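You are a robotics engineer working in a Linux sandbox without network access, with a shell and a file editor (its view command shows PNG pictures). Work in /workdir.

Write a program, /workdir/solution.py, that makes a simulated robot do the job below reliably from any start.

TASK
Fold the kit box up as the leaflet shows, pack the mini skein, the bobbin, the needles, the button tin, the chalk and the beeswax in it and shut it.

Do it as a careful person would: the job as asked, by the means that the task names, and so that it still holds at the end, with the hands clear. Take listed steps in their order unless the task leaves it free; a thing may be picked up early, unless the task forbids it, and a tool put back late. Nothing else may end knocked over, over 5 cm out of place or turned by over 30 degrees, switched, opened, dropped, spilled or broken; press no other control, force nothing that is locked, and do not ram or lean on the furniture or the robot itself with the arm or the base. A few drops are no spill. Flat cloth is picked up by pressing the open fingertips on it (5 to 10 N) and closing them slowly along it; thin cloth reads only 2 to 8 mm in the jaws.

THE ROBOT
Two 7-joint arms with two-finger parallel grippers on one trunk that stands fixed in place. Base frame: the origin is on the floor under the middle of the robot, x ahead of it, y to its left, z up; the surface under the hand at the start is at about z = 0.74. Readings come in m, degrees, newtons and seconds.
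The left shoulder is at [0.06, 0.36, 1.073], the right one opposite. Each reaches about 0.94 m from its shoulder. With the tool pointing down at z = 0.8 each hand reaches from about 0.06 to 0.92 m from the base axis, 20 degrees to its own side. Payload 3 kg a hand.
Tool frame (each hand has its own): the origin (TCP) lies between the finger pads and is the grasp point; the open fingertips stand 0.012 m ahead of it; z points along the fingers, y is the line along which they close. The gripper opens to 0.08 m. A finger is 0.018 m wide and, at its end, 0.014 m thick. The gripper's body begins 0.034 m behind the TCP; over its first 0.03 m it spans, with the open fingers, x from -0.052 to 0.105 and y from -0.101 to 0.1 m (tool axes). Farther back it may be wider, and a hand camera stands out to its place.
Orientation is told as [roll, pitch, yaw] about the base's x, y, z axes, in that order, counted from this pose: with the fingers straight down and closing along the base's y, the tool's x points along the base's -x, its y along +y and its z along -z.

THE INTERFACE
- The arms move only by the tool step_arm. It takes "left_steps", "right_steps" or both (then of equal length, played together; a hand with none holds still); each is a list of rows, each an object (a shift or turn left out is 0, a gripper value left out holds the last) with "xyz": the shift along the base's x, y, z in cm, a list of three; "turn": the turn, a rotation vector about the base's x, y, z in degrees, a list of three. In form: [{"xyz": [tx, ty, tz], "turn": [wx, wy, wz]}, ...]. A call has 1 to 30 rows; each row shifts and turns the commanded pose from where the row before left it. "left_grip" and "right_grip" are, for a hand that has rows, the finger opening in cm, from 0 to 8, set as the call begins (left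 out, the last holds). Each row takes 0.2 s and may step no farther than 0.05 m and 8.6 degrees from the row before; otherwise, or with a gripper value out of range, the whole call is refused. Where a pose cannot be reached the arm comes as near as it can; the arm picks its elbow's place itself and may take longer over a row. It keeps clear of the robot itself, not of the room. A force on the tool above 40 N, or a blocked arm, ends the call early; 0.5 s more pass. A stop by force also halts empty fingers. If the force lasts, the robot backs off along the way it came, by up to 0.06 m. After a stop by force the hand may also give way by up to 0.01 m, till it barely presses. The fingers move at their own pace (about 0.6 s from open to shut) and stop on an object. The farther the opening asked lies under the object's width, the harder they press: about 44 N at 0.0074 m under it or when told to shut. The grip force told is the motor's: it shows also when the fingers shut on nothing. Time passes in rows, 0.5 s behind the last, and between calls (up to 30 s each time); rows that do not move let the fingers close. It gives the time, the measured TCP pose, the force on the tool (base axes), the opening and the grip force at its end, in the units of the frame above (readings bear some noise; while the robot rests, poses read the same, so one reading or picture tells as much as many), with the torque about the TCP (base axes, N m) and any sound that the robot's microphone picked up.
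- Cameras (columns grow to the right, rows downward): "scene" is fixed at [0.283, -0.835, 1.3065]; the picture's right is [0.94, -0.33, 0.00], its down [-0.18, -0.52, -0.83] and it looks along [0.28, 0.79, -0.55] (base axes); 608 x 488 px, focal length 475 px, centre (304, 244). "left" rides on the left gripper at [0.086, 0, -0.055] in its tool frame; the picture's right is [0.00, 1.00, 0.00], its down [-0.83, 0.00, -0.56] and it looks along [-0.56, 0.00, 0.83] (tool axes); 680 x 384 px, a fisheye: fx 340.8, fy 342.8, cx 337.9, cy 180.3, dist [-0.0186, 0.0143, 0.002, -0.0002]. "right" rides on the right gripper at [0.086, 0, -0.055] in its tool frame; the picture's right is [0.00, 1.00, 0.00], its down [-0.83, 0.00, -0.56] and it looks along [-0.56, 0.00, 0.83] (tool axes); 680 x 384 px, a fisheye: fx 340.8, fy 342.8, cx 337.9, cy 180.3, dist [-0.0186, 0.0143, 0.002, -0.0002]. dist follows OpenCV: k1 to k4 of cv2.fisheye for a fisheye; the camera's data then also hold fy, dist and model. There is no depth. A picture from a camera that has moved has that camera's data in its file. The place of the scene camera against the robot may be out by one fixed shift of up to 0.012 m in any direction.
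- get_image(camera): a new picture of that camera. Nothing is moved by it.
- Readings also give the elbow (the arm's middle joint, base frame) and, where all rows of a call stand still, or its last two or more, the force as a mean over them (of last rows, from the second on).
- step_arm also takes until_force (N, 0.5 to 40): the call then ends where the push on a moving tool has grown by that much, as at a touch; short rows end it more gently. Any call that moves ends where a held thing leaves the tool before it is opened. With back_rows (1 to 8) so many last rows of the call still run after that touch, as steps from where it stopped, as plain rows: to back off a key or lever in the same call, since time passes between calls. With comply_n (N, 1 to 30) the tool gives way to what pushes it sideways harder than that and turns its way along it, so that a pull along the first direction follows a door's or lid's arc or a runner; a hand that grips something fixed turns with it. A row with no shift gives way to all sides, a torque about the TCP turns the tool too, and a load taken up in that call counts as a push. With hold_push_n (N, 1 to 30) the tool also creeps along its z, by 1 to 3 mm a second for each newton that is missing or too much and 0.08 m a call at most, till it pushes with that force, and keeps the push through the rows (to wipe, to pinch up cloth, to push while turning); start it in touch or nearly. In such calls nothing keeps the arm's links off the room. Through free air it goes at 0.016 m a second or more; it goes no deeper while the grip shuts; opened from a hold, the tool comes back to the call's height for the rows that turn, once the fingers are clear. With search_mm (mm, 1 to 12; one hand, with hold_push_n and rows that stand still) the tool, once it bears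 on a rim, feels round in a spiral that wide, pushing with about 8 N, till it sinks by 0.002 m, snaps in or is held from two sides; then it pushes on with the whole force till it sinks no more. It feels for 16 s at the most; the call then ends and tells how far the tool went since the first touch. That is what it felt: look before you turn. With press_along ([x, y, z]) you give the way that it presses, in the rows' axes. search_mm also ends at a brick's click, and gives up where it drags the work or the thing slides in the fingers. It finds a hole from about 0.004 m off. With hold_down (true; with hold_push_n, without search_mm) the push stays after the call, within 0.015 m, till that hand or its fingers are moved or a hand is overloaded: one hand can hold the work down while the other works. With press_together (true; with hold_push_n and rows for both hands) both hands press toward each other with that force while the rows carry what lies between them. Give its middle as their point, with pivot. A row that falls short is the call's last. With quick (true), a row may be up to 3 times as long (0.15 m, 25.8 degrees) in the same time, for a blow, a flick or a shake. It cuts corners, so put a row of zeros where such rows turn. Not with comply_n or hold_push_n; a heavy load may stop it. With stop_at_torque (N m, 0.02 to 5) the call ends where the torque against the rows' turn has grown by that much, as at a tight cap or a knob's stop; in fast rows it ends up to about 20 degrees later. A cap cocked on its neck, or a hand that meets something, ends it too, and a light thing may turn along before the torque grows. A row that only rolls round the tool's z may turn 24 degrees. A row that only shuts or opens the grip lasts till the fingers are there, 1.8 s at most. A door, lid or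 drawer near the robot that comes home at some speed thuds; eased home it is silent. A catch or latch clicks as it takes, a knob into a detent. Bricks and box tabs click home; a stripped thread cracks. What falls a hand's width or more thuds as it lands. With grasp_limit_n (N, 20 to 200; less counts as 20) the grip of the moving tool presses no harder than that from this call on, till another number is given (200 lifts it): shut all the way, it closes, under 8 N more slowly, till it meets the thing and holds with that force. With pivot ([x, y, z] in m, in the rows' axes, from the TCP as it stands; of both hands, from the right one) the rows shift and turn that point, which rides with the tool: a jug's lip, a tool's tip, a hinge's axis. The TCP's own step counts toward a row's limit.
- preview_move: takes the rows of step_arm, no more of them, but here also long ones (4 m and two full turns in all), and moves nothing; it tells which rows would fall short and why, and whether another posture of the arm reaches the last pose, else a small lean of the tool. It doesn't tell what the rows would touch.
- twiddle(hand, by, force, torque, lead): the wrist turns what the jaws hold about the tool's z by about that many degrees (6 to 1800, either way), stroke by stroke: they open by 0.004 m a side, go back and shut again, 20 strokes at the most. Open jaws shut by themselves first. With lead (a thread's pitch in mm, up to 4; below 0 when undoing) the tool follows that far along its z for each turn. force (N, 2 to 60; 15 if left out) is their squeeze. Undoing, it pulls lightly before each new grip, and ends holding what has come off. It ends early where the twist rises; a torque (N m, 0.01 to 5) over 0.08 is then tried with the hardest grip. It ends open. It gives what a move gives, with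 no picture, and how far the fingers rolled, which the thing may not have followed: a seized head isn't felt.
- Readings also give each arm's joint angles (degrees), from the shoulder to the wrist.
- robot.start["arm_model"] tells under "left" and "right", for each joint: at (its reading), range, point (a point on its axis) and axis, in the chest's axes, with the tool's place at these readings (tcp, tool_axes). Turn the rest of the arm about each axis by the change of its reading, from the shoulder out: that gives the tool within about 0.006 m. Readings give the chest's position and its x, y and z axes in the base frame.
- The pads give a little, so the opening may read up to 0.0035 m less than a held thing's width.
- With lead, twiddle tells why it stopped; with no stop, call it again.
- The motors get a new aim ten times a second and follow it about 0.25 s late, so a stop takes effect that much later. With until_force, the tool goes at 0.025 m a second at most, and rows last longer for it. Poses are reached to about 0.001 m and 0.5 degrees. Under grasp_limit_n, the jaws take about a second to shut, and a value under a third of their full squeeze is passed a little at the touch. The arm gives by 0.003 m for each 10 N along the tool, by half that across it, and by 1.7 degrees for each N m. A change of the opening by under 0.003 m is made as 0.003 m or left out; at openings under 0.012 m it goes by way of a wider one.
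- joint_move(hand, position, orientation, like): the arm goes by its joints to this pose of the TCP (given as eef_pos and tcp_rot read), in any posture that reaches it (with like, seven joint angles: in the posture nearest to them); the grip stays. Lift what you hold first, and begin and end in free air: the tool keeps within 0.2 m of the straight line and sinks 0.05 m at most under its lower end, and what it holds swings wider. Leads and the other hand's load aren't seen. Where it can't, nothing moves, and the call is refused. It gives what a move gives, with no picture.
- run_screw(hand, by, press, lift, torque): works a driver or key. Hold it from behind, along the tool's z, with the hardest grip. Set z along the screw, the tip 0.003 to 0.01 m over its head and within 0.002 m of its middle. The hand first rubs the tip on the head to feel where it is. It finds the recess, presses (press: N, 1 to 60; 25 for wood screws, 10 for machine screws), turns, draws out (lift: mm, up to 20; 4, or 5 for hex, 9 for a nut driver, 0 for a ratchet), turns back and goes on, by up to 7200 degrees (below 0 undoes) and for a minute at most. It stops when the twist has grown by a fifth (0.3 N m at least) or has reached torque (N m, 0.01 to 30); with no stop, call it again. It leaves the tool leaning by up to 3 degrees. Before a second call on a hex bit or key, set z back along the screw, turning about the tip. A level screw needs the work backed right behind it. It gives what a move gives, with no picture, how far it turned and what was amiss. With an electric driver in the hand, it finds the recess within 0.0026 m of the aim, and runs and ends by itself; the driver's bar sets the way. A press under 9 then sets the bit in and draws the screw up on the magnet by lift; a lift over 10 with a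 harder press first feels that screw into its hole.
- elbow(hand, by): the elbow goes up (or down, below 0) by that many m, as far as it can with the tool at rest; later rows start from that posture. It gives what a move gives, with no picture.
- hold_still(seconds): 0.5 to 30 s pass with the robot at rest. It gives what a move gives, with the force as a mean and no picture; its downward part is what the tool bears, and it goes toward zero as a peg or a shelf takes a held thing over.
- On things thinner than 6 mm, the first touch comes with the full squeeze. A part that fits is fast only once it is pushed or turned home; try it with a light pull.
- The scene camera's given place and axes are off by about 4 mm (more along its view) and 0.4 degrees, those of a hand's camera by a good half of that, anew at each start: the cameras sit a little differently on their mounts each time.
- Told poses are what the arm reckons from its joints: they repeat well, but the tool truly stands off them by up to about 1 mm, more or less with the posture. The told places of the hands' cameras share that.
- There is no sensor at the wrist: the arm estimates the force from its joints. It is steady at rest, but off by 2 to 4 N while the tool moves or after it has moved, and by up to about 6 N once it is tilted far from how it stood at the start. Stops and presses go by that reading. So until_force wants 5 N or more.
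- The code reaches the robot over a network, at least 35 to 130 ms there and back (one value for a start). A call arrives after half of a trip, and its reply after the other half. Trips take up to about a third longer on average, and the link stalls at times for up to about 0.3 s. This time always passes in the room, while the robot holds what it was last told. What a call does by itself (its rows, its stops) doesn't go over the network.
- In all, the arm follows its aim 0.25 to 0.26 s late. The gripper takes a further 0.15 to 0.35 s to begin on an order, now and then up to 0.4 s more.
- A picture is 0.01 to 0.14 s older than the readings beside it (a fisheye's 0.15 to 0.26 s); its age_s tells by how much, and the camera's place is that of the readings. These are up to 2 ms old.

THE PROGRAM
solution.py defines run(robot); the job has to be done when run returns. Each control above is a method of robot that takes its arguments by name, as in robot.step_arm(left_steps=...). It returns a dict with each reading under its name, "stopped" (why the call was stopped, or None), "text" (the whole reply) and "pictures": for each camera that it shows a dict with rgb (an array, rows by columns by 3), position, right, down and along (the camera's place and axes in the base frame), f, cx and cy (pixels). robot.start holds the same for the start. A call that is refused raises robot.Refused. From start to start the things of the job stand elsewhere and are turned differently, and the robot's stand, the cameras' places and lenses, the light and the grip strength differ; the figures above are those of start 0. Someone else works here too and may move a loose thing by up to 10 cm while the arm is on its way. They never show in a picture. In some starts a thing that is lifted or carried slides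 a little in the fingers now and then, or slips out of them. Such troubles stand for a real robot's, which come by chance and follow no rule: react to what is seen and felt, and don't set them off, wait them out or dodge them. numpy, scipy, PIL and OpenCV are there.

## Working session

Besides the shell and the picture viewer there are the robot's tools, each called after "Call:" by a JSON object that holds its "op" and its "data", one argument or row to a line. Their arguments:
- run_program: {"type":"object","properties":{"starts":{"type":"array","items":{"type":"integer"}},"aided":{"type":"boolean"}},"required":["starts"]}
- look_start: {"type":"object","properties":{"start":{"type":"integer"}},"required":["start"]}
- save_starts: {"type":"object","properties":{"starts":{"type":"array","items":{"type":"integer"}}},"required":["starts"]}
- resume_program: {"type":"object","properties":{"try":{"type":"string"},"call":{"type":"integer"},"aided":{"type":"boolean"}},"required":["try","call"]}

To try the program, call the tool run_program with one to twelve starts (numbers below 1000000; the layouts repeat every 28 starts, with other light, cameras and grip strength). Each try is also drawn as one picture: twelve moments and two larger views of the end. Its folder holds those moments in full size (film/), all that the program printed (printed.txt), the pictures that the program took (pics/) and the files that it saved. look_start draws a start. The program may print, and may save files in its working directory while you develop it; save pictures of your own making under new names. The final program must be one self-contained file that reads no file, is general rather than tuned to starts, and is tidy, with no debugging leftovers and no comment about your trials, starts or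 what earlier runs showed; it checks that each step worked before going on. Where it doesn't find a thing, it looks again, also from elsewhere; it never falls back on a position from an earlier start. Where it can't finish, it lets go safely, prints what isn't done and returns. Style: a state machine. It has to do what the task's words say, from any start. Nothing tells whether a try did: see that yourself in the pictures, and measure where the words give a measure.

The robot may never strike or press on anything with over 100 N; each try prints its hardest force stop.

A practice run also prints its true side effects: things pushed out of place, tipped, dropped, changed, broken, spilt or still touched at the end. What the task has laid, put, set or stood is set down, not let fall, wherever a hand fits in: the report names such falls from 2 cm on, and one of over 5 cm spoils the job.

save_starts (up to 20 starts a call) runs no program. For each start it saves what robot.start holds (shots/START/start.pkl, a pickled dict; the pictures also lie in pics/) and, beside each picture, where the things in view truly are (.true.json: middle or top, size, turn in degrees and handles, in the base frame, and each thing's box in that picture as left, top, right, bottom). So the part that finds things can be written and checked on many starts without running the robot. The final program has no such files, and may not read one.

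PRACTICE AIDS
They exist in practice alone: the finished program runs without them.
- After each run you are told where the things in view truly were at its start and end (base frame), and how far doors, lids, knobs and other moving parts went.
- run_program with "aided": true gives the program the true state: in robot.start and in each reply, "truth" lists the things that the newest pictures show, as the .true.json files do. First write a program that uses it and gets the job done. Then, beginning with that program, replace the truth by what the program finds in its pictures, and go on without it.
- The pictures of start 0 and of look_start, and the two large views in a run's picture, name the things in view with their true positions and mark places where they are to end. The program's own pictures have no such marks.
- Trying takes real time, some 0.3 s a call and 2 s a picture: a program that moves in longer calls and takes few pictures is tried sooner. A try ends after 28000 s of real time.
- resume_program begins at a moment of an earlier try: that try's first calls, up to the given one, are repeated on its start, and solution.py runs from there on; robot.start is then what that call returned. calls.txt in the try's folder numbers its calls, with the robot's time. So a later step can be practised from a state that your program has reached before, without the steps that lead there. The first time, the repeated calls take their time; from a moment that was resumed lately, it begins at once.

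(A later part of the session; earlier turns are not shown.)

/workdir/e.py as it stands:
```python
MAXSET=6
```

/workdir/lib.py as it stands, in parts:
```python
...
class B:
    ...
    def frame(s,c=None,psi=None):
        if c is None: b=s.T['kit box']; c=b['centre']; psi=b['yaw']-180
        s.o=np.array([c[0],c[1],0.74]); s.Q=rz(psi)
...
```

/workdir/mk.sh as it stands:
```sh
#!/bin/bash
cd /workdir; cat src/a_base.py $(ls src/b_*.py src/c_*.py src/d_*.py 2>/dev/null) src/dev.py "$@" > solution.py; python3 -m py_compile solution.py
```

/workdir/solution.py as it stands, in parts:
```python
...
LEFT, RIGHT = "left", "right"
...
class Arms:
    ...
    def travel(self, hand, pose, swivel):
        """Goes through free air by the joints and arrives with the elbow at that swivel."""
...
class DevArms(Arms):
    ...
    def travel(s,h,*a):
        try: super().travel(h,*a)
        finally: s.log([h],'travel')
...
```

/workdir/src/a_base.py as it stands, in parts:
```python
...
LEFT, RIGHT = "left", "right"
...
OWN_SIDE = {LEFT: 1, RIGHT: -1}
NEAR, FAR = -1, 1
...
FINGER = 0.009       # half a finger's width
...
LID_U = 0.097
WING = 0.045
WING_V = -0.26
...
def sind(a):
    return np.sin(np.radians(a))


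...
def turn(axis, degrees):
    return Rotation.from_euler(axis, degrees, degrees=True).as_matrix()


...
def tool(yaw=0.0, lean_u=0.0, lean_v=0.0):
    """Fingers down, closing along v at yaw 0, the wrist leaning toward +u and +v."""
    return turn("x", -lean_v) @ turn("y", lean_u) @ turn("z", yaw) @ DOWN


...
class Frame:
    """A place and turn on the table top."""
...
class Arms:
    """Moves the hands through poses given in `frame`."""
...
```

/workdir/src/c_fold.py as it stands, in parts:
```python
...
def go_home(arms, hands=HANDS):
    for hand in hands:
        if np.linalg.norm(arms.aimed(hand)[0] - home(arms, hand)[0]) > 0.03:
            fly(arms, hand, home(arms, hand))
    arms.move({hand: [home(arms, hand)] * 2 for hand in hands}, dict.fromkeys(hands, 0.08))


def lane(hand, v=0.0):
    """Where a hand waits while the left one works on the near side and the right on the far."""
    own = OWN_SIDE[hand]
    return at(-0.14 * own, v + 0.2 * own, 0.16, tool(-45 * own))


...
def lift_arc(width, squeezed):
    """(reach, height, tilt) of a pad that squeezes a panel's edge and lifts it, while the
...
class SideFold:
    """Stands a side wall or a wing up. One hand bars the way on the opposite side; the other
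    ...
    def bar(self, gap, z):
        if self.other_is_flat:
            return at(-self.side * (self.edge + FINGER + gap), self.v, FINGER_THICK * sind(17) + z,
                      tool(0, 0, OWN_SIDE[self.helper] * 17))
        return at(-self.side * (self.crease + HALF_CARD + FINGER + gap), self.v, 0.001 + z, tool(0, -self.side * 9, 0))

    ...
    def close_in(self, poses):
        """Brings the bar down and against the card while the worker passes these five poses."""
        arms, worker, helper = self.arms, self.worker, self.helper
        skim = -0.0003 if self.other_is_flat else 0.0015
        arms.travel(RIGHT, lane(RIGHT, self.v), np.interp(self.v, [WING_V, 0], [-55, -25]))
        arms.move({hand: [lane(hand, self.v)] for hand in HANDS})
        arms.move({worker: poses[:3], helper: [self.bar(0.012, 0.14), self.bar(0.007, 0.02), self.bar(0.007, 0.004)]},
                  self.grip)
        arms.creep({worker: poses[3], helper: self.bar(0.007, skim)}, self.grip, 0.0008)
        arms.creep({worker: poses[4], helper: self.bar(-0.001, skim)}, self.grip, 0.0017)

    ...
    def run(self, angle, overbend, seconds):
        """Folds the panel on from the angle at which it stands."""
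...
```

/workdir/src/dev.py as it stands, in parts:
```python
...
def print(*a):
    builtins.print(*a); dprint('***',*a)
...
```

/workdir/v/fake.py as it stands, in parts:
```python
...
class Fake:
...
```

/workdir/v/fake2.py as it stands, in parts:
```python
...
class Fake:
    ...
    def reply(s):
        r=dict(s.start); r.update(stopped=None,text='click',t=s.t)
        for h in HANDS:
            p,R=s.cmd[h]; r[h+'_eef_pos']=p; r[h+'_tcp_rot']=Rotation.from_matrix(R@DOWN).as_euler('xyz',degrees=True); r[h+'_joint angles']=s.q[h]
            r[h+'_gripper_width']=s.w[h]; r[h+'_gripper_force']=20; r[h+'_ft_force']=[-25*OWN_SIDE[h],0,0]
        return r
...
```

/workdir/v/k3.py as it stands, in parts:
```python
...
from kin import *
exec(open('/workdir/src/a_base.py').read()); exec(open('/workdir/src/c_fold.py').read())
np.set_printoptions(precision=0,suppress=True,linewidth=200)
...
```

View /workdir/runs/105_start131/film.png

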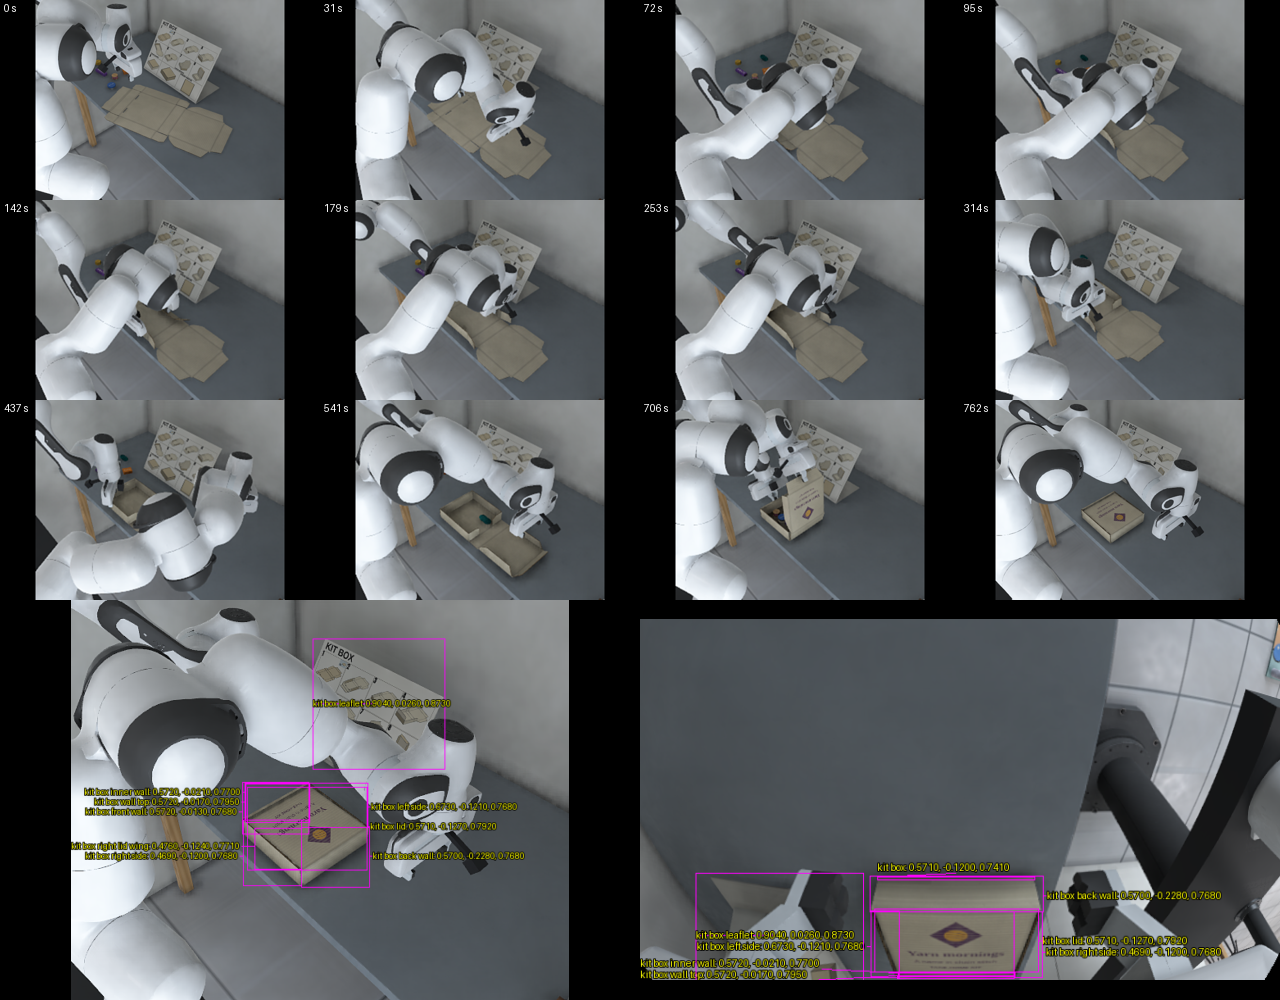

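```bash
cd /workdir && ls runs/105_start131 | head -60 | tr '\n' ' '; sed -n 225,240p runs/105_start131/calls.txt | cut -c1-250; sed -n 1,60p v/fake.py
```

```text
calls.txt film film.png log.txt pics printed.txt solution.py state_000_survey.pkl state_010_place_blank.pkl state_018_place_blank.pkl state_027_place_blank.pkl state_032_fold_sides.pkl state_053_fold_sides.pkl state_076_fold_sides.pkl state_081_fold_front_ears.pkl state_109_fold_front_ears.pkl state_114_fold_front.pkl state_143_fold_front.pkl state_148_fold_back_ears.pkl state_175_fold_back_ears.pkl state_180_fold_lid.pkl state_199_fold_lid.pkl state_204_fold_wings.pkl state_222_fold_wings.pkl state_239_fold_wings.pkl state_254_fold_wings.pkl state_268_pack.pkl state_283_pack.pkl state_298_pack.pkl state_313_pack.pkl state_328_pack.pkl state_340_pack.pkl state_356_pack.pkl state_371_pack.pkl state_380_shut.pkl state_389_shut.pkl state_403_shut.pkl 225 431.0 s step_arm
226 431.1 s get_image
227 431.2 s get_image
228 434.5 s joint_move
229 436.8 s step_arm
230 439.6 s step_arm
231 441.1 s step_arm
232 442.7 s step_arm
233 444.9 s step_arm
234 450.7 s step_arm
235 453.1 s step_arm
236 454.9 s step_arm
237 457.5 s joint_move
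238 459.1 s joint_move
239 460.1 s step_arm
240 461.1 s step_arm
"""kinematic dry run: python3 v/fake.py layout [layout..]  (v = verbose)"""
import sys,glob,pickle,time; sys.path.insert(0,'/workdir')
exec(''.join(open(f).read() for f in sorted(glob.glob('/workdir/src/[abcd]_*.py'))))
np.set_printoptions(precision=3,suppress=True,linewidth=200)
LAY=pickle.load(open('/workdir/v/layouts.pkl','rb'))
def rod(ax,a):
    K=np.zeros((7,3,3)); K[:,0,1]=-ax[:,2];K[:,0,2]=ax[:,1];K[:,1,0]=ax[:,2];K[:,1,2]=-ax[:,0];K[:,2,0]=-ax[:,1];K[:,2,1]=ax[:,0]
    return np.eye(3)+np.sin(a)[:,None,None]*K+(1-np.cos(a))[:,None,None]*K@K
def cross(a,b): return np.array([a[1]*b[2]-a[2]*b[1],a[2]*b[0]-a[0]*b[2],a[0]*b[1]-a[1]*b[0]])
def fk(c,q):
    T=rod(c.axes/np.linalg.norm(c.axes,axis=1)[:,None],np.radians(q-c.rest)); R=np.eye(3); t=np.zeros(3); P=[];A=[]
    for p,a,j in zip(c.points,c.axes,T):
        P.append(R@p+t);A.append(R@a); t=t+R@(p-j@p); R=R@j
    return R@c.tcp+t,R@c.rotation,np.array(P),np.array(A)
def swv(P):
    d=P[5]-P[1]; l=cross([0,0,1],d); u=cross(d,l); o=P[3]-P[1]
    return np.degrees(np.arctan2(o@l/np.linalg.norm(l),o@u/np.linalg.norm(u)))
def track(c,q,p,R):
    for _ in range(12):
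        t,Rt,P,A=fk(c,q); E=R@Rt.T; e=np.r_[p-t,0.15*np.array([E[2,1]-E[1,2],E[0,2]-E[2,0],E[1,0]-E[0,1]])]
        if np.linalg.norm(e)<2e-4: break
        J=np.r_[np.cross(A,t-P).T,0.3*A.T]
        for _ in range(2):
            dq=np.degrees(J.T@np.linalg.solve(J@J.T+1e-5*np.eye(6),e)); out=(q+dq<c.limits[0])|(q+dq>c.limits[1])
            if not out.any(): break
            J[:,out]=0
        q=np.clip(q+dq*min(1,15/np.abs(dq).max()),*c.limits)
    return q,np.linalg.norm(e),(t,Rt,P,A)
S12=np.linspace(0,1,8)[:,None]
def spheres(k):
    t,R,P,A=k; z=R[:,2]
    parts=((P[3],P[5],0.065),(P[6]-z*0.15,P[6]+z*0.01,0.052),(P[5],P[6]-z*0.107,0.055),(t-z*0.065-R[:,1]*0.07,t-z*0.065+R[:,1]*0.07,0.035),(t-z*0.055+R[:,0]*0.086,t-z*0.08+R[:,0]*0.03,0.022))
    return np.vstack([a+(b-a)*S12 for a,b,r in parts]),np.repeat([r for *_,r in parts],8)
NM=['fore','flange','wrist','hand','cam']
class Fake:
    class Refused(Exception): pass
    def __init__(s,lay):
        s.start=pickle.load(open(f'/workdir/shots/{lay}/start.pkl','rb')); s.c={h:Chain(s.start,h) for h in HANDS}
        s.q={h:np.array(s.start[h+'_joint angles']) for h in HANDS}; s.k={h:fk(s.c[h],s.q[h]) for h in HANDS}
        s.cmd={h:s.k[h][:2] for h in HANDS}; s.w=dict.fromkeys(HANDS,0.08); s.t=0; s.stats={}; s.want=0.003
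    def who(s):
        fr=sys._getframe(2); names=[]
        while fr:
            names.append((fr.f_code.co_name,fr.f_lineno)); fr=fr.f_back
        n=[x for x,_ in names if x not in('step_arm','joint_move','call','move','creep','set_grip','travel','wait','note','<module>','main')]
        st=[x for x in n if x in('survey','place_blank','fold_sides','fold_front_ears','fold_front','fold_back_ears','fold_lid','fold_wings','pack','shut')]
        return (st[-1] if st else '')+'.'+n[0]
    def note(s,w,hs,err):
        d=s.stats.setdefault(w,dict(gap=(9,''),el=0,err={},lim={},sw={}))
        (a,ra),(b,rb)=spheres(s.k[LEFT]),spheres(s.k[RIGHT]); D=np.linalg.norm(a[:,None]-b,axis=2)-ra[:,None]-rb
        i,j=np.unravel_index(D.argmin(),D.shape); d['gap']=min(d['gap'],(D[i,j],NM[i//8]+'/'+NM[j//8])); d['el']=max(d['el'],s.k[LEFT][2][3][1])
        for h in hs:
            m=np.minimum(s.q[h]-s.c[h].limits[0],s.c[h].limits[1]-s.q[h]); d['lim'][h]=min(d['lim'].get(h,(999,0)),(m.min(),m.argmin()+1))
            d['err'][h]=max(d['err'].get(h,0),err.get(h,0)); d['sw'][h]=swv(s.k[h][2])
    def reply(s):
        r=dict(s.start); r.update(stopped=None,text='click',t=s.t)
        for h in HANDS:
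            p,R=s.cmd[h]; r[h+'_eef_pos']=p; r[h+'_tcp_rot']=Rotation.from_matrix(R@DOWN).as_euler('xyz',degrees=True); r[h+'_joint angles']=s.q[h]
            r[h+'_gripper_width']=s.w[h]; r[h+'_gripper_force']=20; r[h+'_ft_force']=[-25*OWN_SIDE[h],0,0]
        return r
```

```bash
cd /workdir && sed -n 240,275p runs/105_start131/log.txt | cut -c1-200; echo; grep -E 'close_in|lift_edge|squeeze' runs/105_start133/log.txt | cut -c1-160 | tail -22; grep -E 'close_in|lift_edge|squeeze' runs/105_start120/log.txt | cut -c1-160 | tail -12
```

```text
467s #244 close_in L -140,-60,159 F-1,-0,-0 s2 R 140,-460,160 F0,-0,0 s-51 | 0,1 y0 
470s #245 close_in R 158,-260,6 F0,-1,1 s-46 L -115,-259,5 F-1,1,-1 s-1 | 0,1 y0 
471s #246 close_in R 158,-260,6 F0,-0,1 s-46 L -115,-260,2 F0,-0,1 s-1 | 0,1 y0 
472s #247 close_in R 158,-260,6 F0,-0,1 s-46 L -107,-259,2 F-1,1,-1 s-1 | 0,1 y0 
475s #248 run R 114,-260,29 F5,1,-1 s-45 L -107,-260,1 F-6,2,3 s-1 | 2,0 y-1 t2 BW=1 LID=5 RW=98 LW=81
478s #249 run R 76,-259,14 F4,2,6 s-44 | -3,-0 y-1 t5 BW=0 LID=0 LW=162
481s #250 run R 76,-259,12 F3,2,7 s-44 | -3,-0 y-1 t5 LW=167
484s #251 run R 76,-259,12 F3,3,6 s-44 | -3,-0 y-1 t5 
486s #252 run R 130,-260,33 F1,1,0 s-46 L -108,-261,2 F-3,-1,4 s-1 | -1,0 y0 BW=1 LID=2 RW=96 LW=98
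488s #253 run R 130,-261,111 F1,1,-1 s-45 L -121,-259,110 F0,-1,-1 s0 | -1,0 y0 
490s #254 run L -140,-60,160 F-0,-0,-1 s2 R 140,-460,161 F0,1,-1 s-51 | -1,0 y0 
=== fold_wings #254
492s #255 travel L -0,200,200 F-2,-1,-1 s0 | -1,0 y0 
495s #256 travel R 0,-340,200 F-1,-0,-2 s-0 | -1,0 y0 
496s #257 go_home L -0,200,200 F-2,-0,-1 s0 R 0,-340,200 F-1,0,-2 s-0 | -1,0 y0 
   == track 0.3s #259 (0.567,0.025,-1.3) q=0.98 err -0.8,-1.4,-0.3 RS=90/90 LS=90/90 RFE=92/90 LFE=91/90 RBE=90/91 LBE=91/90 FW=86/90 WT=81/80 IW=98/99 BW=3/1 LID=0/2 RW=97/96 LW=99/98 FL=48/47
500s #260 take_front L -0,103,20 F-1,-0,1 w30.3g0 s-3 | 1,1 y0 
502s #261 take_front L -1,104,20 F-2,-1,1 w9.2g21 s-2 | 1,0 y0 WT=81 IW=100
504s #262 slide_tray L 2,-32,20 F0,-0,-1 w9.2g21 s-3 | 6,-135 y1 
507s #263 leave_fron L -0,103,130 F-0,-1,0 w24.4g0 s-2 | 1,0 y0 WT=80 IW=99
510s #264 travel L -0,200,200 F-1,0,-1 w24.4g0 s0 | 1,0 y0 
511s #265 travel R -0,-340,200 F1,2,0 s0 | 1,0 y0 
513s #266 go_home L -0,200,200 F-0,0,-3 s0 R -0,-340,200 F2,2,0 s0 | 1,0 y0 
   == track 0.2s #268 (0.569,-0.112,0.1) q=1.00 err -0.7,-1.6,0.1 RS=91/90 LS=90/90 RFE=92/90 LFE=91/90 RBE=90/91 LBE=91/90 FW=86/90 WT=81/80 IW=98/99 BW=3/1 LID=0/2 RW=97/96 LW=99/98 FL=49/47
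=== pack #268
515s #269 travel L 209,506,100 F0,-1,-2 s0 | 1,2 y-0 
516s #270 fly_over L 209,506,100 F2,-0,-2 s0 | 1,2 y-0 
   things need(-0,-2)m1.0 chal(2,-1)m2.8 bees(1,-2)m0.7 mini(-0,-0)m1.3
518s #272 fly_over L 212,506,100 F-2,-1,-1 s0 | 1,2 y-0 
519s #273 pick L 213,507,30 F-1,0,-1 w52.9g0 s1 | 1,2 y-0 
521s #274 pick L 212,507,6 F-1,-1,0 w52.9g0 s1 | 1,2 y-0 
524s #275 pick L 212,507,6 F-1,-1,0 w33.3g19 s1 | 1,2 y-0 
526s #276 carry L 38,197,35 F-1,1,-1 w33.3g19 s5 | 1,2 y-0 
528s #277 travel L 38,196,35 F1,-0,-2 w33.3g19 s-1 | 1,2 y-0 
528s #278 carry L 38,166,75 F-2,1,-0 w33.3g19 s-0 | 1,2 y-0 
   == track 0.2s #279 (0.569,-0.112,0.2) q=0.99 err -1.0,-2.2,0.2 RS=91/90 LS=90/90 RFE=92/90 LFE=91/90 RBE=90/91 LBE=91/90 FW=86/90 WT=81/80 IW=98/99 BW=3/1 LID=0/2 RW=97/96 LW=99/98 FL=49/47

137s #79 close_in L -141,200,160 F1,-1,-2 s-0 R 140,-200,160 F-1,-2,1 s-23 | 0,1 y-0 
139s #80 close_in R 122,-0,7 F1,-0,1 s-39 L -120,-0,5 F-1,-1,-0 s1 | 0,1 y-0 
141s #81 close_in R 121,-1,4 F0,-2,2 s-39 L -120,0,3 F-0,-0,-1 s1 | 0,1 y-0 
143s #82 close_in R 115,-1,4 F3,-1,1 s-38 L -112,0,2 F-1,-0,-1 s1 | 0,1 y-0 RS=90
145s #83 squeeze R 113,-3,3 F23,-3,1 s-38 L -112,-3,1 F-22,1,5 s1 | -1,-1 y-0 RS=92
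150s #84 lift_edge R 93,-1,39 F14,-4,11 s-26 | 2,-1 y-0 LS=58
154s #85 lift_edge R 167,-0,6 F-1,-1,0 s-22 L -111,-0,1 F2,-1,4 s1 | 3,0 y-0 RS=88 LS=26
430s #229 close_in L -140,-61,160 F2,2,-2 s2 R 140,-460,160 F1,-1,1 s-51 | -0,2 y0 BW=2 RBE=91
433s #230 close_in L -109,-259,8 F1,-1,-0 s12 R 159,-261,8 F-1,1,0 s-52 | -0,2 y0 
434s #231 close_in L -109,-260,4 F1,-0,2 s12 R 159,-261,4 F0,-0,-1 s-52 | -0,2 y0 
436s #232 close_in L -102,-260,4 F-3,-1,2 s13 R 151,-260,4 F0,-2,-0 s-51 | -0,2 y0 
438s #233 squeeze L -101,-260,3 F-22,3,5 s13 R 149,-262,4 F22,-3,2 s-51 | -0,1 y0 t1 RW=1 LID=-1
440s #234 squeeze L -101,-260,3 F-24,3,4 s13 R 149,-262,4 F22,-3,2 s-51 | -0,1 y0 t1 
444s #235 lift_edge L -82,-263,33 F-13,0,11 s23 | -3,-0 y0 t1 BW=1 RW=62 LID=0
449s #236 lift_edge L -155,-259,5 F1,-0,1 s1 R 150,-260,3 F-0,-0,6 s-52 | -0,2 y0 BW=2 RW=29 LID=-2 LW=-1
480s #250 close_in L -141,-60,160 F2,2,-2 s2 R 139,-460,160 F0,0,0 s-51 | -0,1 y-0 
483s #251 close_in R 109,-260,7 F-0,-2,-0 s-62 L -114,-260,6 F1,-0,0 s4 | -0,1 y-0 
484s #252 close_in R 109,-260,4 F-1,-1,0 s-62 L -114,-260,3 F0,-1,2 s4 | -0,1 y-0 
486s #253 close_in R 102,-261,4 F2,-0,3 s-62 L -107,-260,3 F-2,-1,-0 s4 | 1,1 y-0 
488s #254 squeeze R 100,-263,3 F24,-1,1 s-61 L -108,-262,2 F-23,2,7 s5 | -0,0 y-0 RW=103
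493s #255 lift_edge R 81,-261,32 F14,-5,9 s-56 | 1,0 y-0 RW=106 LW=58
497s #256 lift_edge R 154,-261,6 F-0,-3,0 s-48 L -106,-260,1 F2,0,3 s4 | 2,1 y-0 RW=96 LW=26
383s #202 close_in L -109,-259,4 F0,-1,5 s14 R 158,-260,5 F-0,-1,2 s-49 | -1,1 y-0 t1 BW=2
384s #203 close_in L -102,-259,4 F-3,1,6 s15 R 151,-260,4 F2,1,2 s-48 | -1,1 y-0 
386s #204 squeeze L -102,-260,4 F-20,2,7 s15 R 150,-261,4 F27,2,6 s-47 | -1,1 y-0 RW=1
391s #205 lift_edge L -84,-262,32 F-14,2,10 s27 | -3,-0 y-0 t2 RW=59 LID=0 LW=1
395s #206 lift_edge L -155,-259,6 F0,1,-0 s5 R 150,-260,4 F0,-0,6 s-48 | -0,2 y-0 RW=27 LID=-2
428s #220 close_in L -141,-61,160 F1,-0,-2 s-0 R 140,-460,160 F1,0,0 s-52 | -1,0 y0 
431s #221 close_in R 109,-260,7 F1,1,2 s-61 L -115,-259,5 F0,1,-1 s9 | -1,0 y0 
432s #222 close_in R 109,-260,4 F-0,-0,4 s-61 L -115,-259,3 F1,1,-1 s9 | -1,0 y0 
434s #223 close_in R 102,-261,4 F3,-0,5 s-60 L -107,-260,2 F-1,1,-0 s9 | -1,0 y0 BW=1
436s #224 squeeze R 99,-262,4 F25,1,7 s-60 L -109,-261,2 F-22,3,5 s9 | -2,-1 y0 RW=99
441s #225 lift_edge R 82,-261,32 F15,-1,11 s-57 | -1,-1 y0 BW=0 RW=102 LID=0 LW=58
445s #226 lift_edge R 154,-260,6 F0,0,1 s-49 L -107,-260,2 F0,-1,4 s9 | 0,0 y0 BW=2 RW=96 LID=-2 LW=27
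```

```bash
cd /workdir && sed -n 60,140p v/fake.py; python3 v/fake.py 19 v | grep -iE 'wings' | head -20
```

```text
        return r
    def step_arm(s,**a):
        hs=[h for h in HANDS if h+'_steps' in a]; w=s.who()
        assert len({len(a[h+'_steps']) for h in hs})==1 and len(a[hs[0]+'_steps'])<=30
        for h in HANDS:
            if h+'_grip' in a:
                assert 0<=a[h+'_grip']<=8.0001,a[h+'_grip']
                s.w[h]=a[h+'_grip']/100
                if s.w[h]<0.006: s.w[h]=0.009 if 'front' in w.split('.')[1] and h==LEFT else s.want if w.endswith('pick') else 0.003
        for k in range(len(a[hs[0]+'_steps'])):
            err={}; s.t+=0.2
            for h in hs:
                row=a[h+'_steps'][k]; assert np.linalg.norm(row['xyz'])<=5 and np.linalg.norm(row['turn'])<=8.6
                s.cmd[h]=s.cmd[h][0]+np.array(row['xyz'])/100,Rotation.from_rotvec(row['turn'],degrees=True).as_matrix()@s.cmd[h][1]
                s.q[h],err[h],s.k[h]=track(s.c[h],s.q[h],*s.cmd[h])
            s.note(w,hs,err)
        if 'c' in sys.argv: print(w,' '.join(f'{h[0]} s{swv(s.k[h][2]):.0f}' for h in hs))
        s.t+=0.6; return s.reply()
    def joint_move(s,hand,position,orientation,like):
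        s.cmd[hand]=np.array(position),turn('xyz',orientation)@DOWN; w=s.who(); q0=s.q[hand]
        for f in np.linspace(0,1,10):
            s.q[hand]=q0+(np.array(like)-q0)*f; s.k[hand]=fk(s.c[hand],s.q[hand]); s.note(w+'*',[hand],{})
        s.t+=2.5; return s.reply()
    def hold_still(s,seconds): s.t+=seconds; return s.reply()
    def get_image(s,camera): r=s.reply(); return r
class FakeEyes(Eyes):
    def picture(s,h): return None
    def survey(s):
        s.overlook(); L=LAY[s.lay]; s.box=Box(Frame(*L['frame']),{}); s.arms.frame=s.box.frame

        go_home(s.arms); s.table=Table.__new__(Table); s.table.__dict__=L['table']; s.true={t[0]:Thing(*t) for t in L['things']}; s.note_things([]); s.arms.turning_y=s.table.end-0.15
    def note_things(s,p): s.things.update({n:t for n,t in s.true.items() if n not in J.packed}); return dict(s.true)
    def track_box(s,p,d=()): s.box=Box(s.arms.frame,s.box.angles); return True
Eyes=FakeEyes
def check(s): s.eyes.find_box()
Job.take_stock=check
_pick=pick; _pull=pull_in
def pick(arms,g,width):
    arms.robot.want=width; _pick(arms,g,width); R=arms.aimed(LEFT)[1]
    if R[2,2]>-0.999: print('  lean',np.degrees(np.arcsin(R[2,:2])).round(),'w',width,'z',arms.aimed(LEFT)[0][2].round(4))
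def pull_in(arms,thing,yaw,room): _pull(arms,thing,yaw,room); J.eyes.true[thing.name]=thing._replace(place=thing.place-PULL*heading(yaw)); print('  pull',thing.name,yaw)
_solve=Chain.solve
def solve(s,t,R,sw):
    q=_solve(s,t,R,sw)
    if q is None: print('  NOSOL',t,Rotation.from_matrix(R@DOWN).as_euler('xyz',degrees=True),sw)
    return q
Chain.solve=solve
_eased=Chain.eased; EAS={}
def eased(s,tip,R):
    R2=_eased(s,tip,R); a=np.degrees(Rotation.from_matrix(R2@R.T).magnitude())
    if a>0.5:
        fr=sys._getframe(1)
        while fr.f_code.co_name in ('tcp_for','rows','move','travel','creep','set_grip','fly','eased','<listcomp>','<dictcomp>'): fr=fr.f_back
        k=(fr.f_code.co_name,'L' if s.points[0][1]>0 else 'R',round(tip[2]-TABLE_Z,2)); EAS[k]=max(EAS.get(k,0),round(a))
    return R2
Chain.eased=eased
def main():
    global J
    for lay in [int(x) for x in sys.argv[1:] if x.isdigit()]:
        r=Fake(lay); FakeEyes.lay=lay; J=Job(r); J.run(J.survey); print(f'=== layout {lay} t={r.t:.0f}')
        for w,d in r.stats.items():
            bad=d['gap'][0]<(0.006 if 'wings.lift' in w else 0.02) or d['el']>0.42 or max(d['err'].values())>0.001 or min(d['lim'].values())[0]<2.5
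            if bad or 'v' in sys.argv:
                print(f"  {w:32s} gap {d['gap'][0]*1e3:.0f} {d['gap'][1]} el {d['el']:.2f} "+' '.join(f"{h[0].upper()}: q{d['lim'][h][1]} {d['lim'][h][0]:.0f} e{d['err'][h]*1e3:.0f} s{d['sw'][h]:.0f}" for h in d['lim']))
main()
if 'e' in sys.argv: print(*[f'{k[0]} {k[1]} z{k[2]} {v}' for k,v in sorted(EAS.items())],sep='; ')
  fold_wings.go_home               gap 411 wrist/fore el 0.33 L: q4 42 e0 s0 R: q4 39 e0 s-0
  fold_wings.close_in*             gap 410 wrist/flange el 0.33 R: q4 39 e0 s-55
  fold_wings.close_in              gap 49 hand/cam el 0.33 L: q4 38 e0 s1 R: q2 22 e0 s-65
  fold_wings.squeeze               gap 32 hand/cam el 0.15 L: q2 46 e0 s1 R: q2 22 e0 s-65
  fold_wings.lift_edge             gap 7 hand/cam el 0.17 L: q2 41 e0 s1 R: q2 23 e0 s-52
  fold_wings.run                   gap 37 flange/cam el 0.27 L: q2 43 e0 s2 R: q2 25 e0 s-56
  fold_wings.fly*                  gap 165 hand/flange el 0.33 L: q4 42 e0 s0 R: q4 39 e0 s-0
  fold_wings.take_front            gap 303 hand/flange el 0.33 L: q4 42 e0 s-2
  fold_wings.slide_tray            gap 200 flange/flange el 0.24 L: q4 50 e0 s-2
  fold_wings.leave_front           gap 165 hand/flange el 0.23 L: q2 60 e0 s-2
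```

```bash
cd /workdir && cat > v/wing_gap.py <<'E'
import sys; sys.argv=sys.argv[:1]
exec(open('/workdir/v/fake.py').read())
src=open('/workdir/src/c_fold.py').read()
for x in (0.41,0.5,0.57):
  for sw in (-45,-55,-65,-75):
    exec(src.replace('[-55, -25]',f'[{sw}, -25]'))
    r=Fake(19); a=Arms(r); a.frame=Frame(x,0.03,0); go_home(a); r.stats={}
    try: SideFold(a,FAR,LID_U,WING,WING_V,False).run(0,162,6)
    except Setback as e: print(e)
    print(x,sw,' | '.join(f"{w[1:6]} {d['gap'][0]*1e3:.0f} {d['gap'][1]} q{d['lim']['right'][1]}:{d['lim']['right'][0]:.0f} s{d['sw']['right']:.0f}" for w,d in r.stats.items() if '*' not in w), 'elbow',r.k['right'][2][3].round(2))
E
python3 v/wing_gap.py
```

```text
0.41 -45 close 73 flange/hand q2:36 s-54 | squee 54 flange/hand q2:37 s-54 | lift_ 22 flange/hand q4:31 s-39 | run 37 flange/cam q4:35 s-46 elbow [ 0.14 -0.6   1.28]
0.41 -55 close 73 flange/hand q2:28 s-63 | squee 54 flange/hand q2:29 s-63 | lift_ 22 flange/hand q2:29 s-52 | run 37 flange/cam q4:36 s-59 elbow [ 0.14 -0.63  1.23]
0.41 -65 close 73 flange/hand q2:20 s-73 | squee 54 flange/hand q2:21 s-72 | lift_ 22 flange/hand q2:21 s-65 | run 37 flange/cam q2:27 s-71 elbow [ 0.13 -0.66  1.18]
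0.41 -75 close 73 flange/hand q2:12 s-82 | squee 54 flange/hand q2:12 s-82 | lift_ 22 flange/hand q2:13 s-78 | run 37 flange/cam q2:16 s-82 elbow [ 0.14 -0.67  1.13]
0.5 -45 close 73 flange/hand q2:31 s-56 | squee 54 flange/hand q2:32 s-56 | lift_ 22 flange/hand q2:33 s-40 | run 37 flange/cam q2:42 s-45 elbow [ 0.21 -0.57  1.27]
0.5 -55 close 73 flange/hand q2:24 s-65 | squee 54 flange/hand q2:25 s-65 | lift_ 22 flange/hand q2:25 s-52 | run 37 flange/cam q2:34 s-57 elbow [ 0.21 -0.61  1.23]
0.5 -65 close 73 flange/hand q2:17 s-74 | squee 54 flange/hand q2:17 s-73 | lift_ 22 flange/hand q2:18 s-64 | run 37 flange/cam q2:25 s-68 elbow [ 0.21 -0.63  1.18]
0.5 -75 close 73 flange/hand q2:10 s-82 | squee 54 flange/hand q2:10 s-82 | lift_ 22 flange/hand q2:10 s-76 | run 37 flange/cam q2:15 s-79 elbow [ 0.21 -0.64  1.14]
0.57 -45 close 72 wrist/fore q2:28 s-56 | squee 54 flange/hand q2:29 s-56 | lift_ 22 flange/hand q2:30 s-40 | run 34 flange/fore q2:37 s-44 elbow [ 0.27 -0.55  1.24]
0.57 -55 close 73 flange/hand q2:21 s-65 | squee 54 flange/hand q2:22 s-65 | lift_ 22 flange/hand q2:23 s-52 | run 37 flange/cam q2:30 s-56 elbow [ 0.26 -0.57  1.21]
0.57 -65 close 73 flange/hand q2:15 s-74 | squee 54 flange/hand q2:15 s-74 | lift_ 22 flange/hand q2:16 s-63 | run 37 flange/cam q2:22 s-67 elbow [ 0.26 -0.59  1.17]
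0.57 -75 close 73 flange/hand q2:8 s-82 | squee 54 flange/hand q2:8 s-82 | lift_ 22 flange/hand q2:9 s-75 | run 37 flange/cam q2:14 s-78 elbow [ 0.26 -0.61  1.14]
```

```bash
cd /workdir && cat res.py && python3 - <<'E'
import re
p='src/c_fold.py'; s=open(p).read()
s=s.replace("""        arms.travel(RIGHT, lane(RIGHT, self.v), np.interp(self.v, [WING_V, 0], [-55, -25]))
""","""        swivel = np.interp(arms.frame.x, [0.5, 0.57], [-55, -68]) if self.v else -25  # round the left wrist
        arms.travel(RIGHT, lane(RIGHT, self.v), swivel)
""")
open(p,'w').write(s)
E
python3 res.py runs/105_start131/state_222_fold_wings.pkl MAXSET=1 'STOP="pack"'; tail -5 solution.py | cut -c1-100
```

```text
# usage: res.py runs/X/state_NNN_name.pkl [extra python lines] -> e.py, builds solution
import sys,zlib,base64,re,os
f=sys.argv[1]; n,name=re.match(r'state_(\d+)_(\w+)\.pkl',os.path.basename(f)).groups()
open('/workdir/e.py','w').write(f"RESUME=({name!r},{base64.b64encode(zlib.compress(open(f,'rb').read()))!r},{int(n)})\n"+'\n'.join(sys.argv[2:])+'\n')
os.system('/workdir/mk.sh e.py'); print('resume at call',int(n))
resume at call 222
    except Stop: print('stopped')
    print('END',j.arms.state(True))
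RESUME=('fold_wings',b'eJx1nX+8oGVZp/nNgKQk/mCVVRYt6OMClhEYuIcEBRklRENyTZifnJFxZhxmFCmT8mPAMiYtx8UkF
MAXSET=1
STOP="pack"
```

Call:
{"op": "resume_program", "data": {
  "try": "105_start131",
  "call": 222,
  "aided": true
}}

```text
start 131: the program ran to its end; ended at 460 s after 17 calls; force stops 0; side effects: none; picture: runs/106_start131/film.png
truly, at the start (base frame, m): kit box middle [0.595, -0.059, 0.741], turned -160.0 degrees; mini skein middle [0.781, 0.396, 0.75], turned 177.0 degrees; kit box inside top [0.596, -0.06, 0.743], turned -160.0 degrees; bobbin middle [0.627, 0.273, 0.75], turned -10.0 degrees; needles middle [0.594, 0.364, 0.748], turned -174.0 degrees; button tin middle [0.565, 0.217, 0.749], turned 0.0 degrees; chalk middle [0.714, 0.273, 0.748], turned 66.0 degrees; beeswax middle [0.635, 0.462, 0.748], turned 19.0 degrees; kit box right side middle [0.474, -0.102, 0.741], turned to 0.0 degrees (shut 90.0, open 0.0); kit box right front ear middle [0.43, 0.023, 0.741], turned to -0.0 degrees (shut 90.0, open 0.0); kit box front wall middle [0.551, 0.067, 0.741], turned to -0.0 degrees (shut 90.0, open 0.0); kit box wall top middle [0.541, 0.095, 0.741], turned to -0.0 degrees (shut 90.0, open 0.0); kit box inner wall middle [0.531, 0.123, 0.741], turned to 0.0 degrees (shut 90.0, open 0.0); kit box right back ear middle [0.519, -0.226, 0.741], turned to 0.0 degrees (shut 90.0, open 0.0); kit box back wall middle [0.64, -0.184, 0.741], turned to -0.0 degrees (shut 90.0, open 0.0); kit box left side middle [0.716, -0.016, 0.741], turned to 0.0 degrees (shut 90.0, open 0.0)
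truly, at the end (base frame, m): kit box middle [0.564, 0.022, 0.741], turned 179.0 degrees; mini skein middle [0.781, 0.396, 0.75], turned 177.0 degrees; kit box inside top [0.564, 0.02, 0.743], turned 179.0 degrees; bobbin middle [0.627, 0.273, 0.75], turned -10.0 degrees; needles middle [0.594, 0.364, 0.748], turned -174.0 degrees; button tin middle [0.565, 0.217, 0.749], turned 0.0 degrees; chalk middle [0.714, 0.273, 0.748], turned 66.0 degrees; beeswax middle [0.635, 0.462, 0.748], turned 19.0 degrees; kit box lid flap middle [0.557, -0.353, 0.779], turned to 46.9 degrees (shut 90.0, open 0.0); kit box wall top middle [0.566, 0.126, 0.795], turned to 80.1 degrees (shut 90.0, open 0.0); kit box front wall middle [0.566, 0.129, 0.768], turned to 89.6 degrees (shut 90.0, open 0.0); kit box lid middle [0.559, -0.239, 0.752], turned to 3.5 degrees (shut 90.0, open 0.0); kit box inner wall middle [0.566, 0.122, 0.77], turned to 99.0 degrees (shut 90.0, open 0.0); kit box right lid wing middle [0.465, -0.239, 0.774], turned to 96.3 degrees (shut 90.0, open 0.0); kit box left lid wing middle [0.676, -0.244, 0.76], turned to 19.8 degrees (shut 90.0, open 0.0); kit box back wall middle [0.562, -0.111, 0.742], turned to 1.8 degrees (shut 90.0, open 0.0)
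truly, parts that move: kit box right side turns from 90 (shut) to 0 (open) degrees: 0 at the start, 0 to 147.2 on the way, 89.8 at the end; kit box right front ear turns from 90 (shut) to 0 (open) degrees: -0 at the start, -26.5 to 161.4 on the way, 89.6 at the end; kit box front wall turns from 90 (shut) to 0 (open) degrees: -0 at the start, -0 to 90.8 on the way, 89.6 at the end; kit box wall top turns from 90 (shut) to 0 (open) degrees: -0 at the start, -0 to 97.8 on the way, 80.1 at the end; kit box inner wall turns from 90 (shut) to 0 (open) degrees: 0 at the start, 0 to 109.4 on the way, 99 at the end; kit box right back ear turns from 90 (shut) to 0 (open) degrees: 0 at the start, -26.9 to 158.8 on the way, 91.1 at the end; kit box back wall turns from 90 (shut) to 0 (open) degrees: -0 at the start, -0.2 to 1.8 on the way, 1.8 at the end; kit box left side turns from 90 (shut) to 0 (open) degrees: 0 at the start, 0 to 147.8 on the way, 89.8 at the end
Setback while trying to fold the lid's wings: the right hand fell short
stopped
END  | -2,-8 y-1 RS=90 RBE=91 FL=47 BW=2 RFE=90 WT=80 RW=96 IW=99 FW=90 LFE=90 LW=20 LS=90 LID=4 LBE=90
```

```bash
cd /workdir; cut -c1-260 runs/106_start131/log.txt
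```

```text
=== fold_wings #222
426s #223 travel L -0,200,200 F0,-1,1 s-1 | 0,4 y0 RS=90 RBE=91 FL=47 RFE=90 WT=80 RW=96 IW=99 FW=90 LFE=90 LW=1 LS=90
429s #224 travel R -1,-339,200 F1,-1,-0 s-0 | 0,4 y0 LID=1
431s #225 go_home L -0,200,200 F-1,-0,-1 s-1 R -0,-340,200 F-0,-1,0 s-0 | 0,4 y0 
   == track 0.3s #227 (0.566,0.030,-0.3) q=0.99 err -0.6,-0.9,-0.3 RS=91/90 LS=90/90 RFE=92/90 LFE=91/90 RBE=91/91 LBE=92 FW=86/90 WT=81/80 IW=98/99 BW=1/0 LID=0/1 RW=97/96 LW=-0/1 FL=47/47
435s #228 travel R 140,-461,160 F-1,1,1 s-63 | 1,1 y0 
437s #229 close_in L -141,-60,160 F-0,1,0 s1 R 140,-460,160 F-1,0,0 s-63 | 1,1 y0 
440s #230 close_in R 109,-259,7 F-2,2,1 s-71 L -115,-260,5 F1,0,-1 s-3 | 1,1 y0 LBE=90
441s #231 close_in R 109,-260,5 F-2,-1,4 s-71 L -115,-260,3 F0,-0,-1 s-3 | 1,1 y0 
443s #232 close_in R 102,-261,5 F5,-1,5 s-71 L -108,-260,2 F-1,0,-2 s-3 | 1,2 y-1 
445s #233 squeeze R 99,-262,4 F28,0,3 s-72 L -109,-263,2 F-25,2,6 s-2 | -1,-0 y0 RW=99 LW=2 LID=0
451s #234 lift_edge R 92,-261,22 F16,-1,7 s-3 [right hand out of reach, approached as far as the arm can: row 18 (row 18: the arm would meet the other arm; short by 0.003 m and 0.0 degrees)] | 1,-0 y0 LW=40
*** Setback while trying to fold the lid's wings: the right hand fell short
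453s #235 back_off L -148,-263,140 F-0,0,-1 s-1 R 125,-258,135 F-1,-0,-2 s-0 | -2,-8 y-1 BW=2 RW=96 LW=20 LID=4
455s #236 back_off L -141,-62,160 F-1,1,1 s1 R 133,-460,154 F0,-1,-2 s8 | -2,-8 y-1 
458s #237 travel L -0,201,200 F-0,-1,-0 s-0 | -2,-8 y-1 
459s #238 travel R 0,-340,200 F1,2,-1 s0 | -2,-8 y-1 
460s #239 go_home L 0,200,200 F-0,1,0 s-0 R 0,-340,200 F0,1,-0 s0 | -2,-8 y-1 
=== fold_wings #239
*** stopped
*** END  | -2,-8 y-1 RS=90 RBE=91 FL=47 BW=2 RFE=90 WT=80 RW=96 IW=99 FW=90 LFE=90 LW=20 LS=90 LID=4 LBE=90
```

```bash
cd /workdir && sed -i 's/\[-55, -68\]/[-55, -55]/' src/c_fold.py && cat > /tmp/x.py <<'E'
def lift_edge(self):
    arms, worker, helper, edge = self.arms, self.worker, self.helper, self.edge
    self.close_in([self.pad(edge + gap, z, -3) for gap, z in ((0.011, 0.14), (0.007, 0.02), (0.007, 0.004), (0.007, 0), (0.004, 0))])
    depth=0.0105
    def pv(tag,tmax=10,dv=0,lean=0,ldu=0,rlean=10,ldv=0):
        def pad(reach,z,tilt):
            own,side=OWN_SIDE[worker],self.side
            jaw = turn("x", -own * rlean) @ turn("y", -side * tilt) @ [-side * 0.04, 0, 0]
            return jaw + [side * reach, self.v+dv, z + FINGER * sind(10)], tool(-90 * own, -side * tilt, own * rlean)
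        path=[pad(r,z-0.0025,min(t,tmax)) for r,z,t in lift_arc(self.width,edge-depth)]
        b=self.bar(-depth,-0.001); b=(b[0]+[ldu,ldv,0],turn('y',-lean)@b[1])
        rows,_=arms.rows({worker:path,helper:[b]},0.05,True)
        r=arms.robot.preview_move(left_steps=rows[LEFT],right_steps=rows[RIGHT])
        print(tag,len(rows[LEFT]),r['text'][:330].replace('\n',' '))
    pv('base'); pv('t8',8); pv('t6',6); pv('dv-.02',dv=-0.02); pv('ldv+.02',ldv=0.02); pv('ldv-.02',ldv=-0.02); pv('lean3',lean=3); pv('ldu',ldu=-0.01); pv('rlean16',rlean=16); pv('rlean4',rlean=4)
    print(arms.reply['left_joint angles'],arms.reply['right_joint angles'])
    raise Stop
SideFold.lift_edge=lift_edge
E
python3 res.py runs/105_start131/state_222_fold_wings.pkl MAXSET=1 "$(cat /tmp/x.py)"
```

```text
resume at call 222
```

Call:
{"op": "resume_program", "data": {
  "try": "105_start131",
  "call": 222,
  "aided": true
}}

```text
start 131: the program ran to its end; ended at 444 s after 20 calls; force stops 0; side effects: kit lid is still touched; kit right dust is still touched; picture: runs/107_start131/film.png
truly, at the start (base frame, m): kit box middle [0.595, -0.059, 0.741], turned -160.0 degrees; mini skein middle [0.781, 0.396, 0.75], turned 177.0 degrees; kit box inside top [0.596, -0.06, 0.743], turned -160.0 degrees; bobbin middle [0.627, 0.273, 0.75], turned -10.0 degrees; needles middle [0.594, 0.364, 0.748], turned -174.0 degrees; button tin middle [0.565, 0.217, 0.749], turned 0.0 degrees; chalk middle [0.714, 0.273, 0.748], turned 66.0 degrees; beeswax middle [0.635, 0.462, 0.748], turned 19.0 degrees; kit box right side middle [0.474, -0.102, 0.741], turned to 0.0 degrees (shut 90.0, open 0.0); kit box right front ear middle [0.43, 0.023, 0.741], turned to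 -0.0 degrees (shut 90.0, open 0.0); kit box front wall middle [0.551, 0.067, 0.741], turned to -0.0 degrees (shut 90.0, open 0.0); kit box wall top middle [0.541, 0.095, 0.741], turned to -0.0 degrees (shut 90.0, open 0.0); kit box inner wall middle [0.531, 0.123, 0.741], turned to 0.0 degrees (shut 90.0, open 0.0); kit box right back ear middle [0.519, -0.226, 0.741], turned to 0.0 degrees (shut 90.0, open 0.0); kit box back wall middle [0.64, -0.184, 0.741], turned to -0.0 degrees (shut 90.0, open 0.0); kit box left side middle [0.716, -0.016, 0.741], turned to 0.0 degrees (shut 90.0, open 0.0)
truly, at the end (base frame, m): kit box middle [0.567, 0.032, 0.742], turned 180.0 degrees; mini skein middle [0.781, 0.396, 0.75], turned 177.0 degrees; kit box inside top [0.567, 0.03, 0.743], turned 180.0 degrees; bobbin middle [0.627, 0.273, 0.75], turned -10.0 degrees; needles middle [0.594, 0.364, 0.748], turned -174.0 degrees; button tin middle [0.565, 0.217, 0.749], turned 0.0 degrees; chalk middle [0.714, 0.273, 0.748], turned 66.0 degrees; beeswax middle [0.635, 0.462, 0.748], turned 19.0 degrees; kit box left lid wing middle [0.684, -0.234, 0.743], turned to 1.4 degrees (shut 90.0, open 0.0); kit box right lid wing middle [0.471, -0.232, 0.764], turned to 96.2 degrees (shut 90.0, open 0.0); kit box lid middle [0.566, -0.23, 0.743], turned to 0.7 degrees (shut 90.0, open 0.0); kit box lid flap middle [0.565, -0.346, 0.76], turned to 47.0 degrees (shut 90.0, open 0.0); kit box right back ear middle [0.494, -0.07, 0.768], turned to 91.2 degrees (shut 90.0, open 0.0); kit box left back ear middle [0.639, -0.072, 0.768], turned to 90.0 degrees (shut 90.0, open 0.0); kit box back wall middle [0.566, -0.102, 0.741], turned to 0.0 degrees (shut 90.0, open 0.0); kit box right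 side middle [0.466, 0.032, 0.768], turned to 89.8 degrees (shut 90.0, open 0.0)
truly, parts that move: kit box right side turns from 90 (shut) to 0 (open) degrees: 0 at the start, 0 to 89.8 on the way, 89.8 at the end; kit box right front ear turns from 90 (shut) to 0 (open) degrees: -0 at the start, -0 to -0 on the way, -0 at the end; kit box front wall turns from 90 (shut) to 0 (open) degrees: -0 at the start, -0 to 89.6 on the way, 89.6 at the end; kit box wall top turns from 90 (shut) to 0 (open) degrees: -0 at the start, -0 to 80.1 on the way, 80.1 at the end; kit box inner wall turns from 90 (shut) to 0 (open) degrees: 0 at the start, 0 to 99 on the way, 99 at the end; kit box right back ear turns from 90 (shut) to 0 (open) degrees: 0 at the start, 0 to 91.2 on the way, 91.2 at the end; kit box back wall turns from 90 (shut) to 0 (open) degrees: -0 at the start, -0 to -0 on the way, 0 at the end; kit box left side turns from 90 (shut) to 0 (open) degrees: 0 at the start, 0 to 89.8 on the way, 89.8 at the end
base 21 right hand would fall short: row 18 (row 18: the arm would meet the other arm; short by 0.003 m and 0.0 degrees; another posture of the arm reaches the last pose)
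t8 21 every row is in reach
t6 21 every row is in reach
dv-.02 21 every row is in reach
ldv+.02 21 every row is in reach
ldv-.02 21 right hand would fall short: row 19 (row 19: the arm would meet the other arm; short by 0.003 m and 0.0 degrees; another posture of the arm reaches the last pose)
lean3 21 every row is in reach
ldu 21 every row is in reach
rlean16 21 every row is in reach
rlean4 21 every row is in reach
[59.7, 52.5, -3.2, 88.8, -9.2, 34.2, 65.1] [-46.1, 74.3, 63.1, 101.8, -68.0, 55.9, -46.6]
stopped
END  | 1,2 y0 RS=90 RBE=91 FL=47 BW=0 WT=80 RW=96 IW=99 LBE=90 LW=1 FW=90 LFE=90 LS=90 LID=1
```

```bash
cd /workdir && python3 - <<'E'
s=open('/tmp/x.py').read()
s=s.replace("        print(tag,len(rows[LEFT]),r['text'][:330].replace('\\n',' '))\n","        return 'every row' in r['text']\n")
a=s.index("    pv('base')"); b=s.index("    print(arms.reply")
s=s[:a]+"""    for k in (dict(),dict(tmax=8),dict(ldv=0.02),dict(ldv=0.02,tmax=8),dict(dv=-0.02,ldv=0.0),dict(dv=-0.015,ldv=0.015),dict(rlean=14),dict(tmax=9,ldv=0.02,dv=-0.01)):
        print(k,''.join('.' if pv('',ldu=d,**k) else 'X' for d in (0,0.003,0.006,0.01,0.015,0.02)))
"""+s[b:]
open('/tmp/x.py','w').write(s)
E
python3 res.py runs/105_start131/state_222_fold_wings.pkl MAXSET=1 "$(cat /tmp/x.py)"
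```

```text
resume at call 222
```

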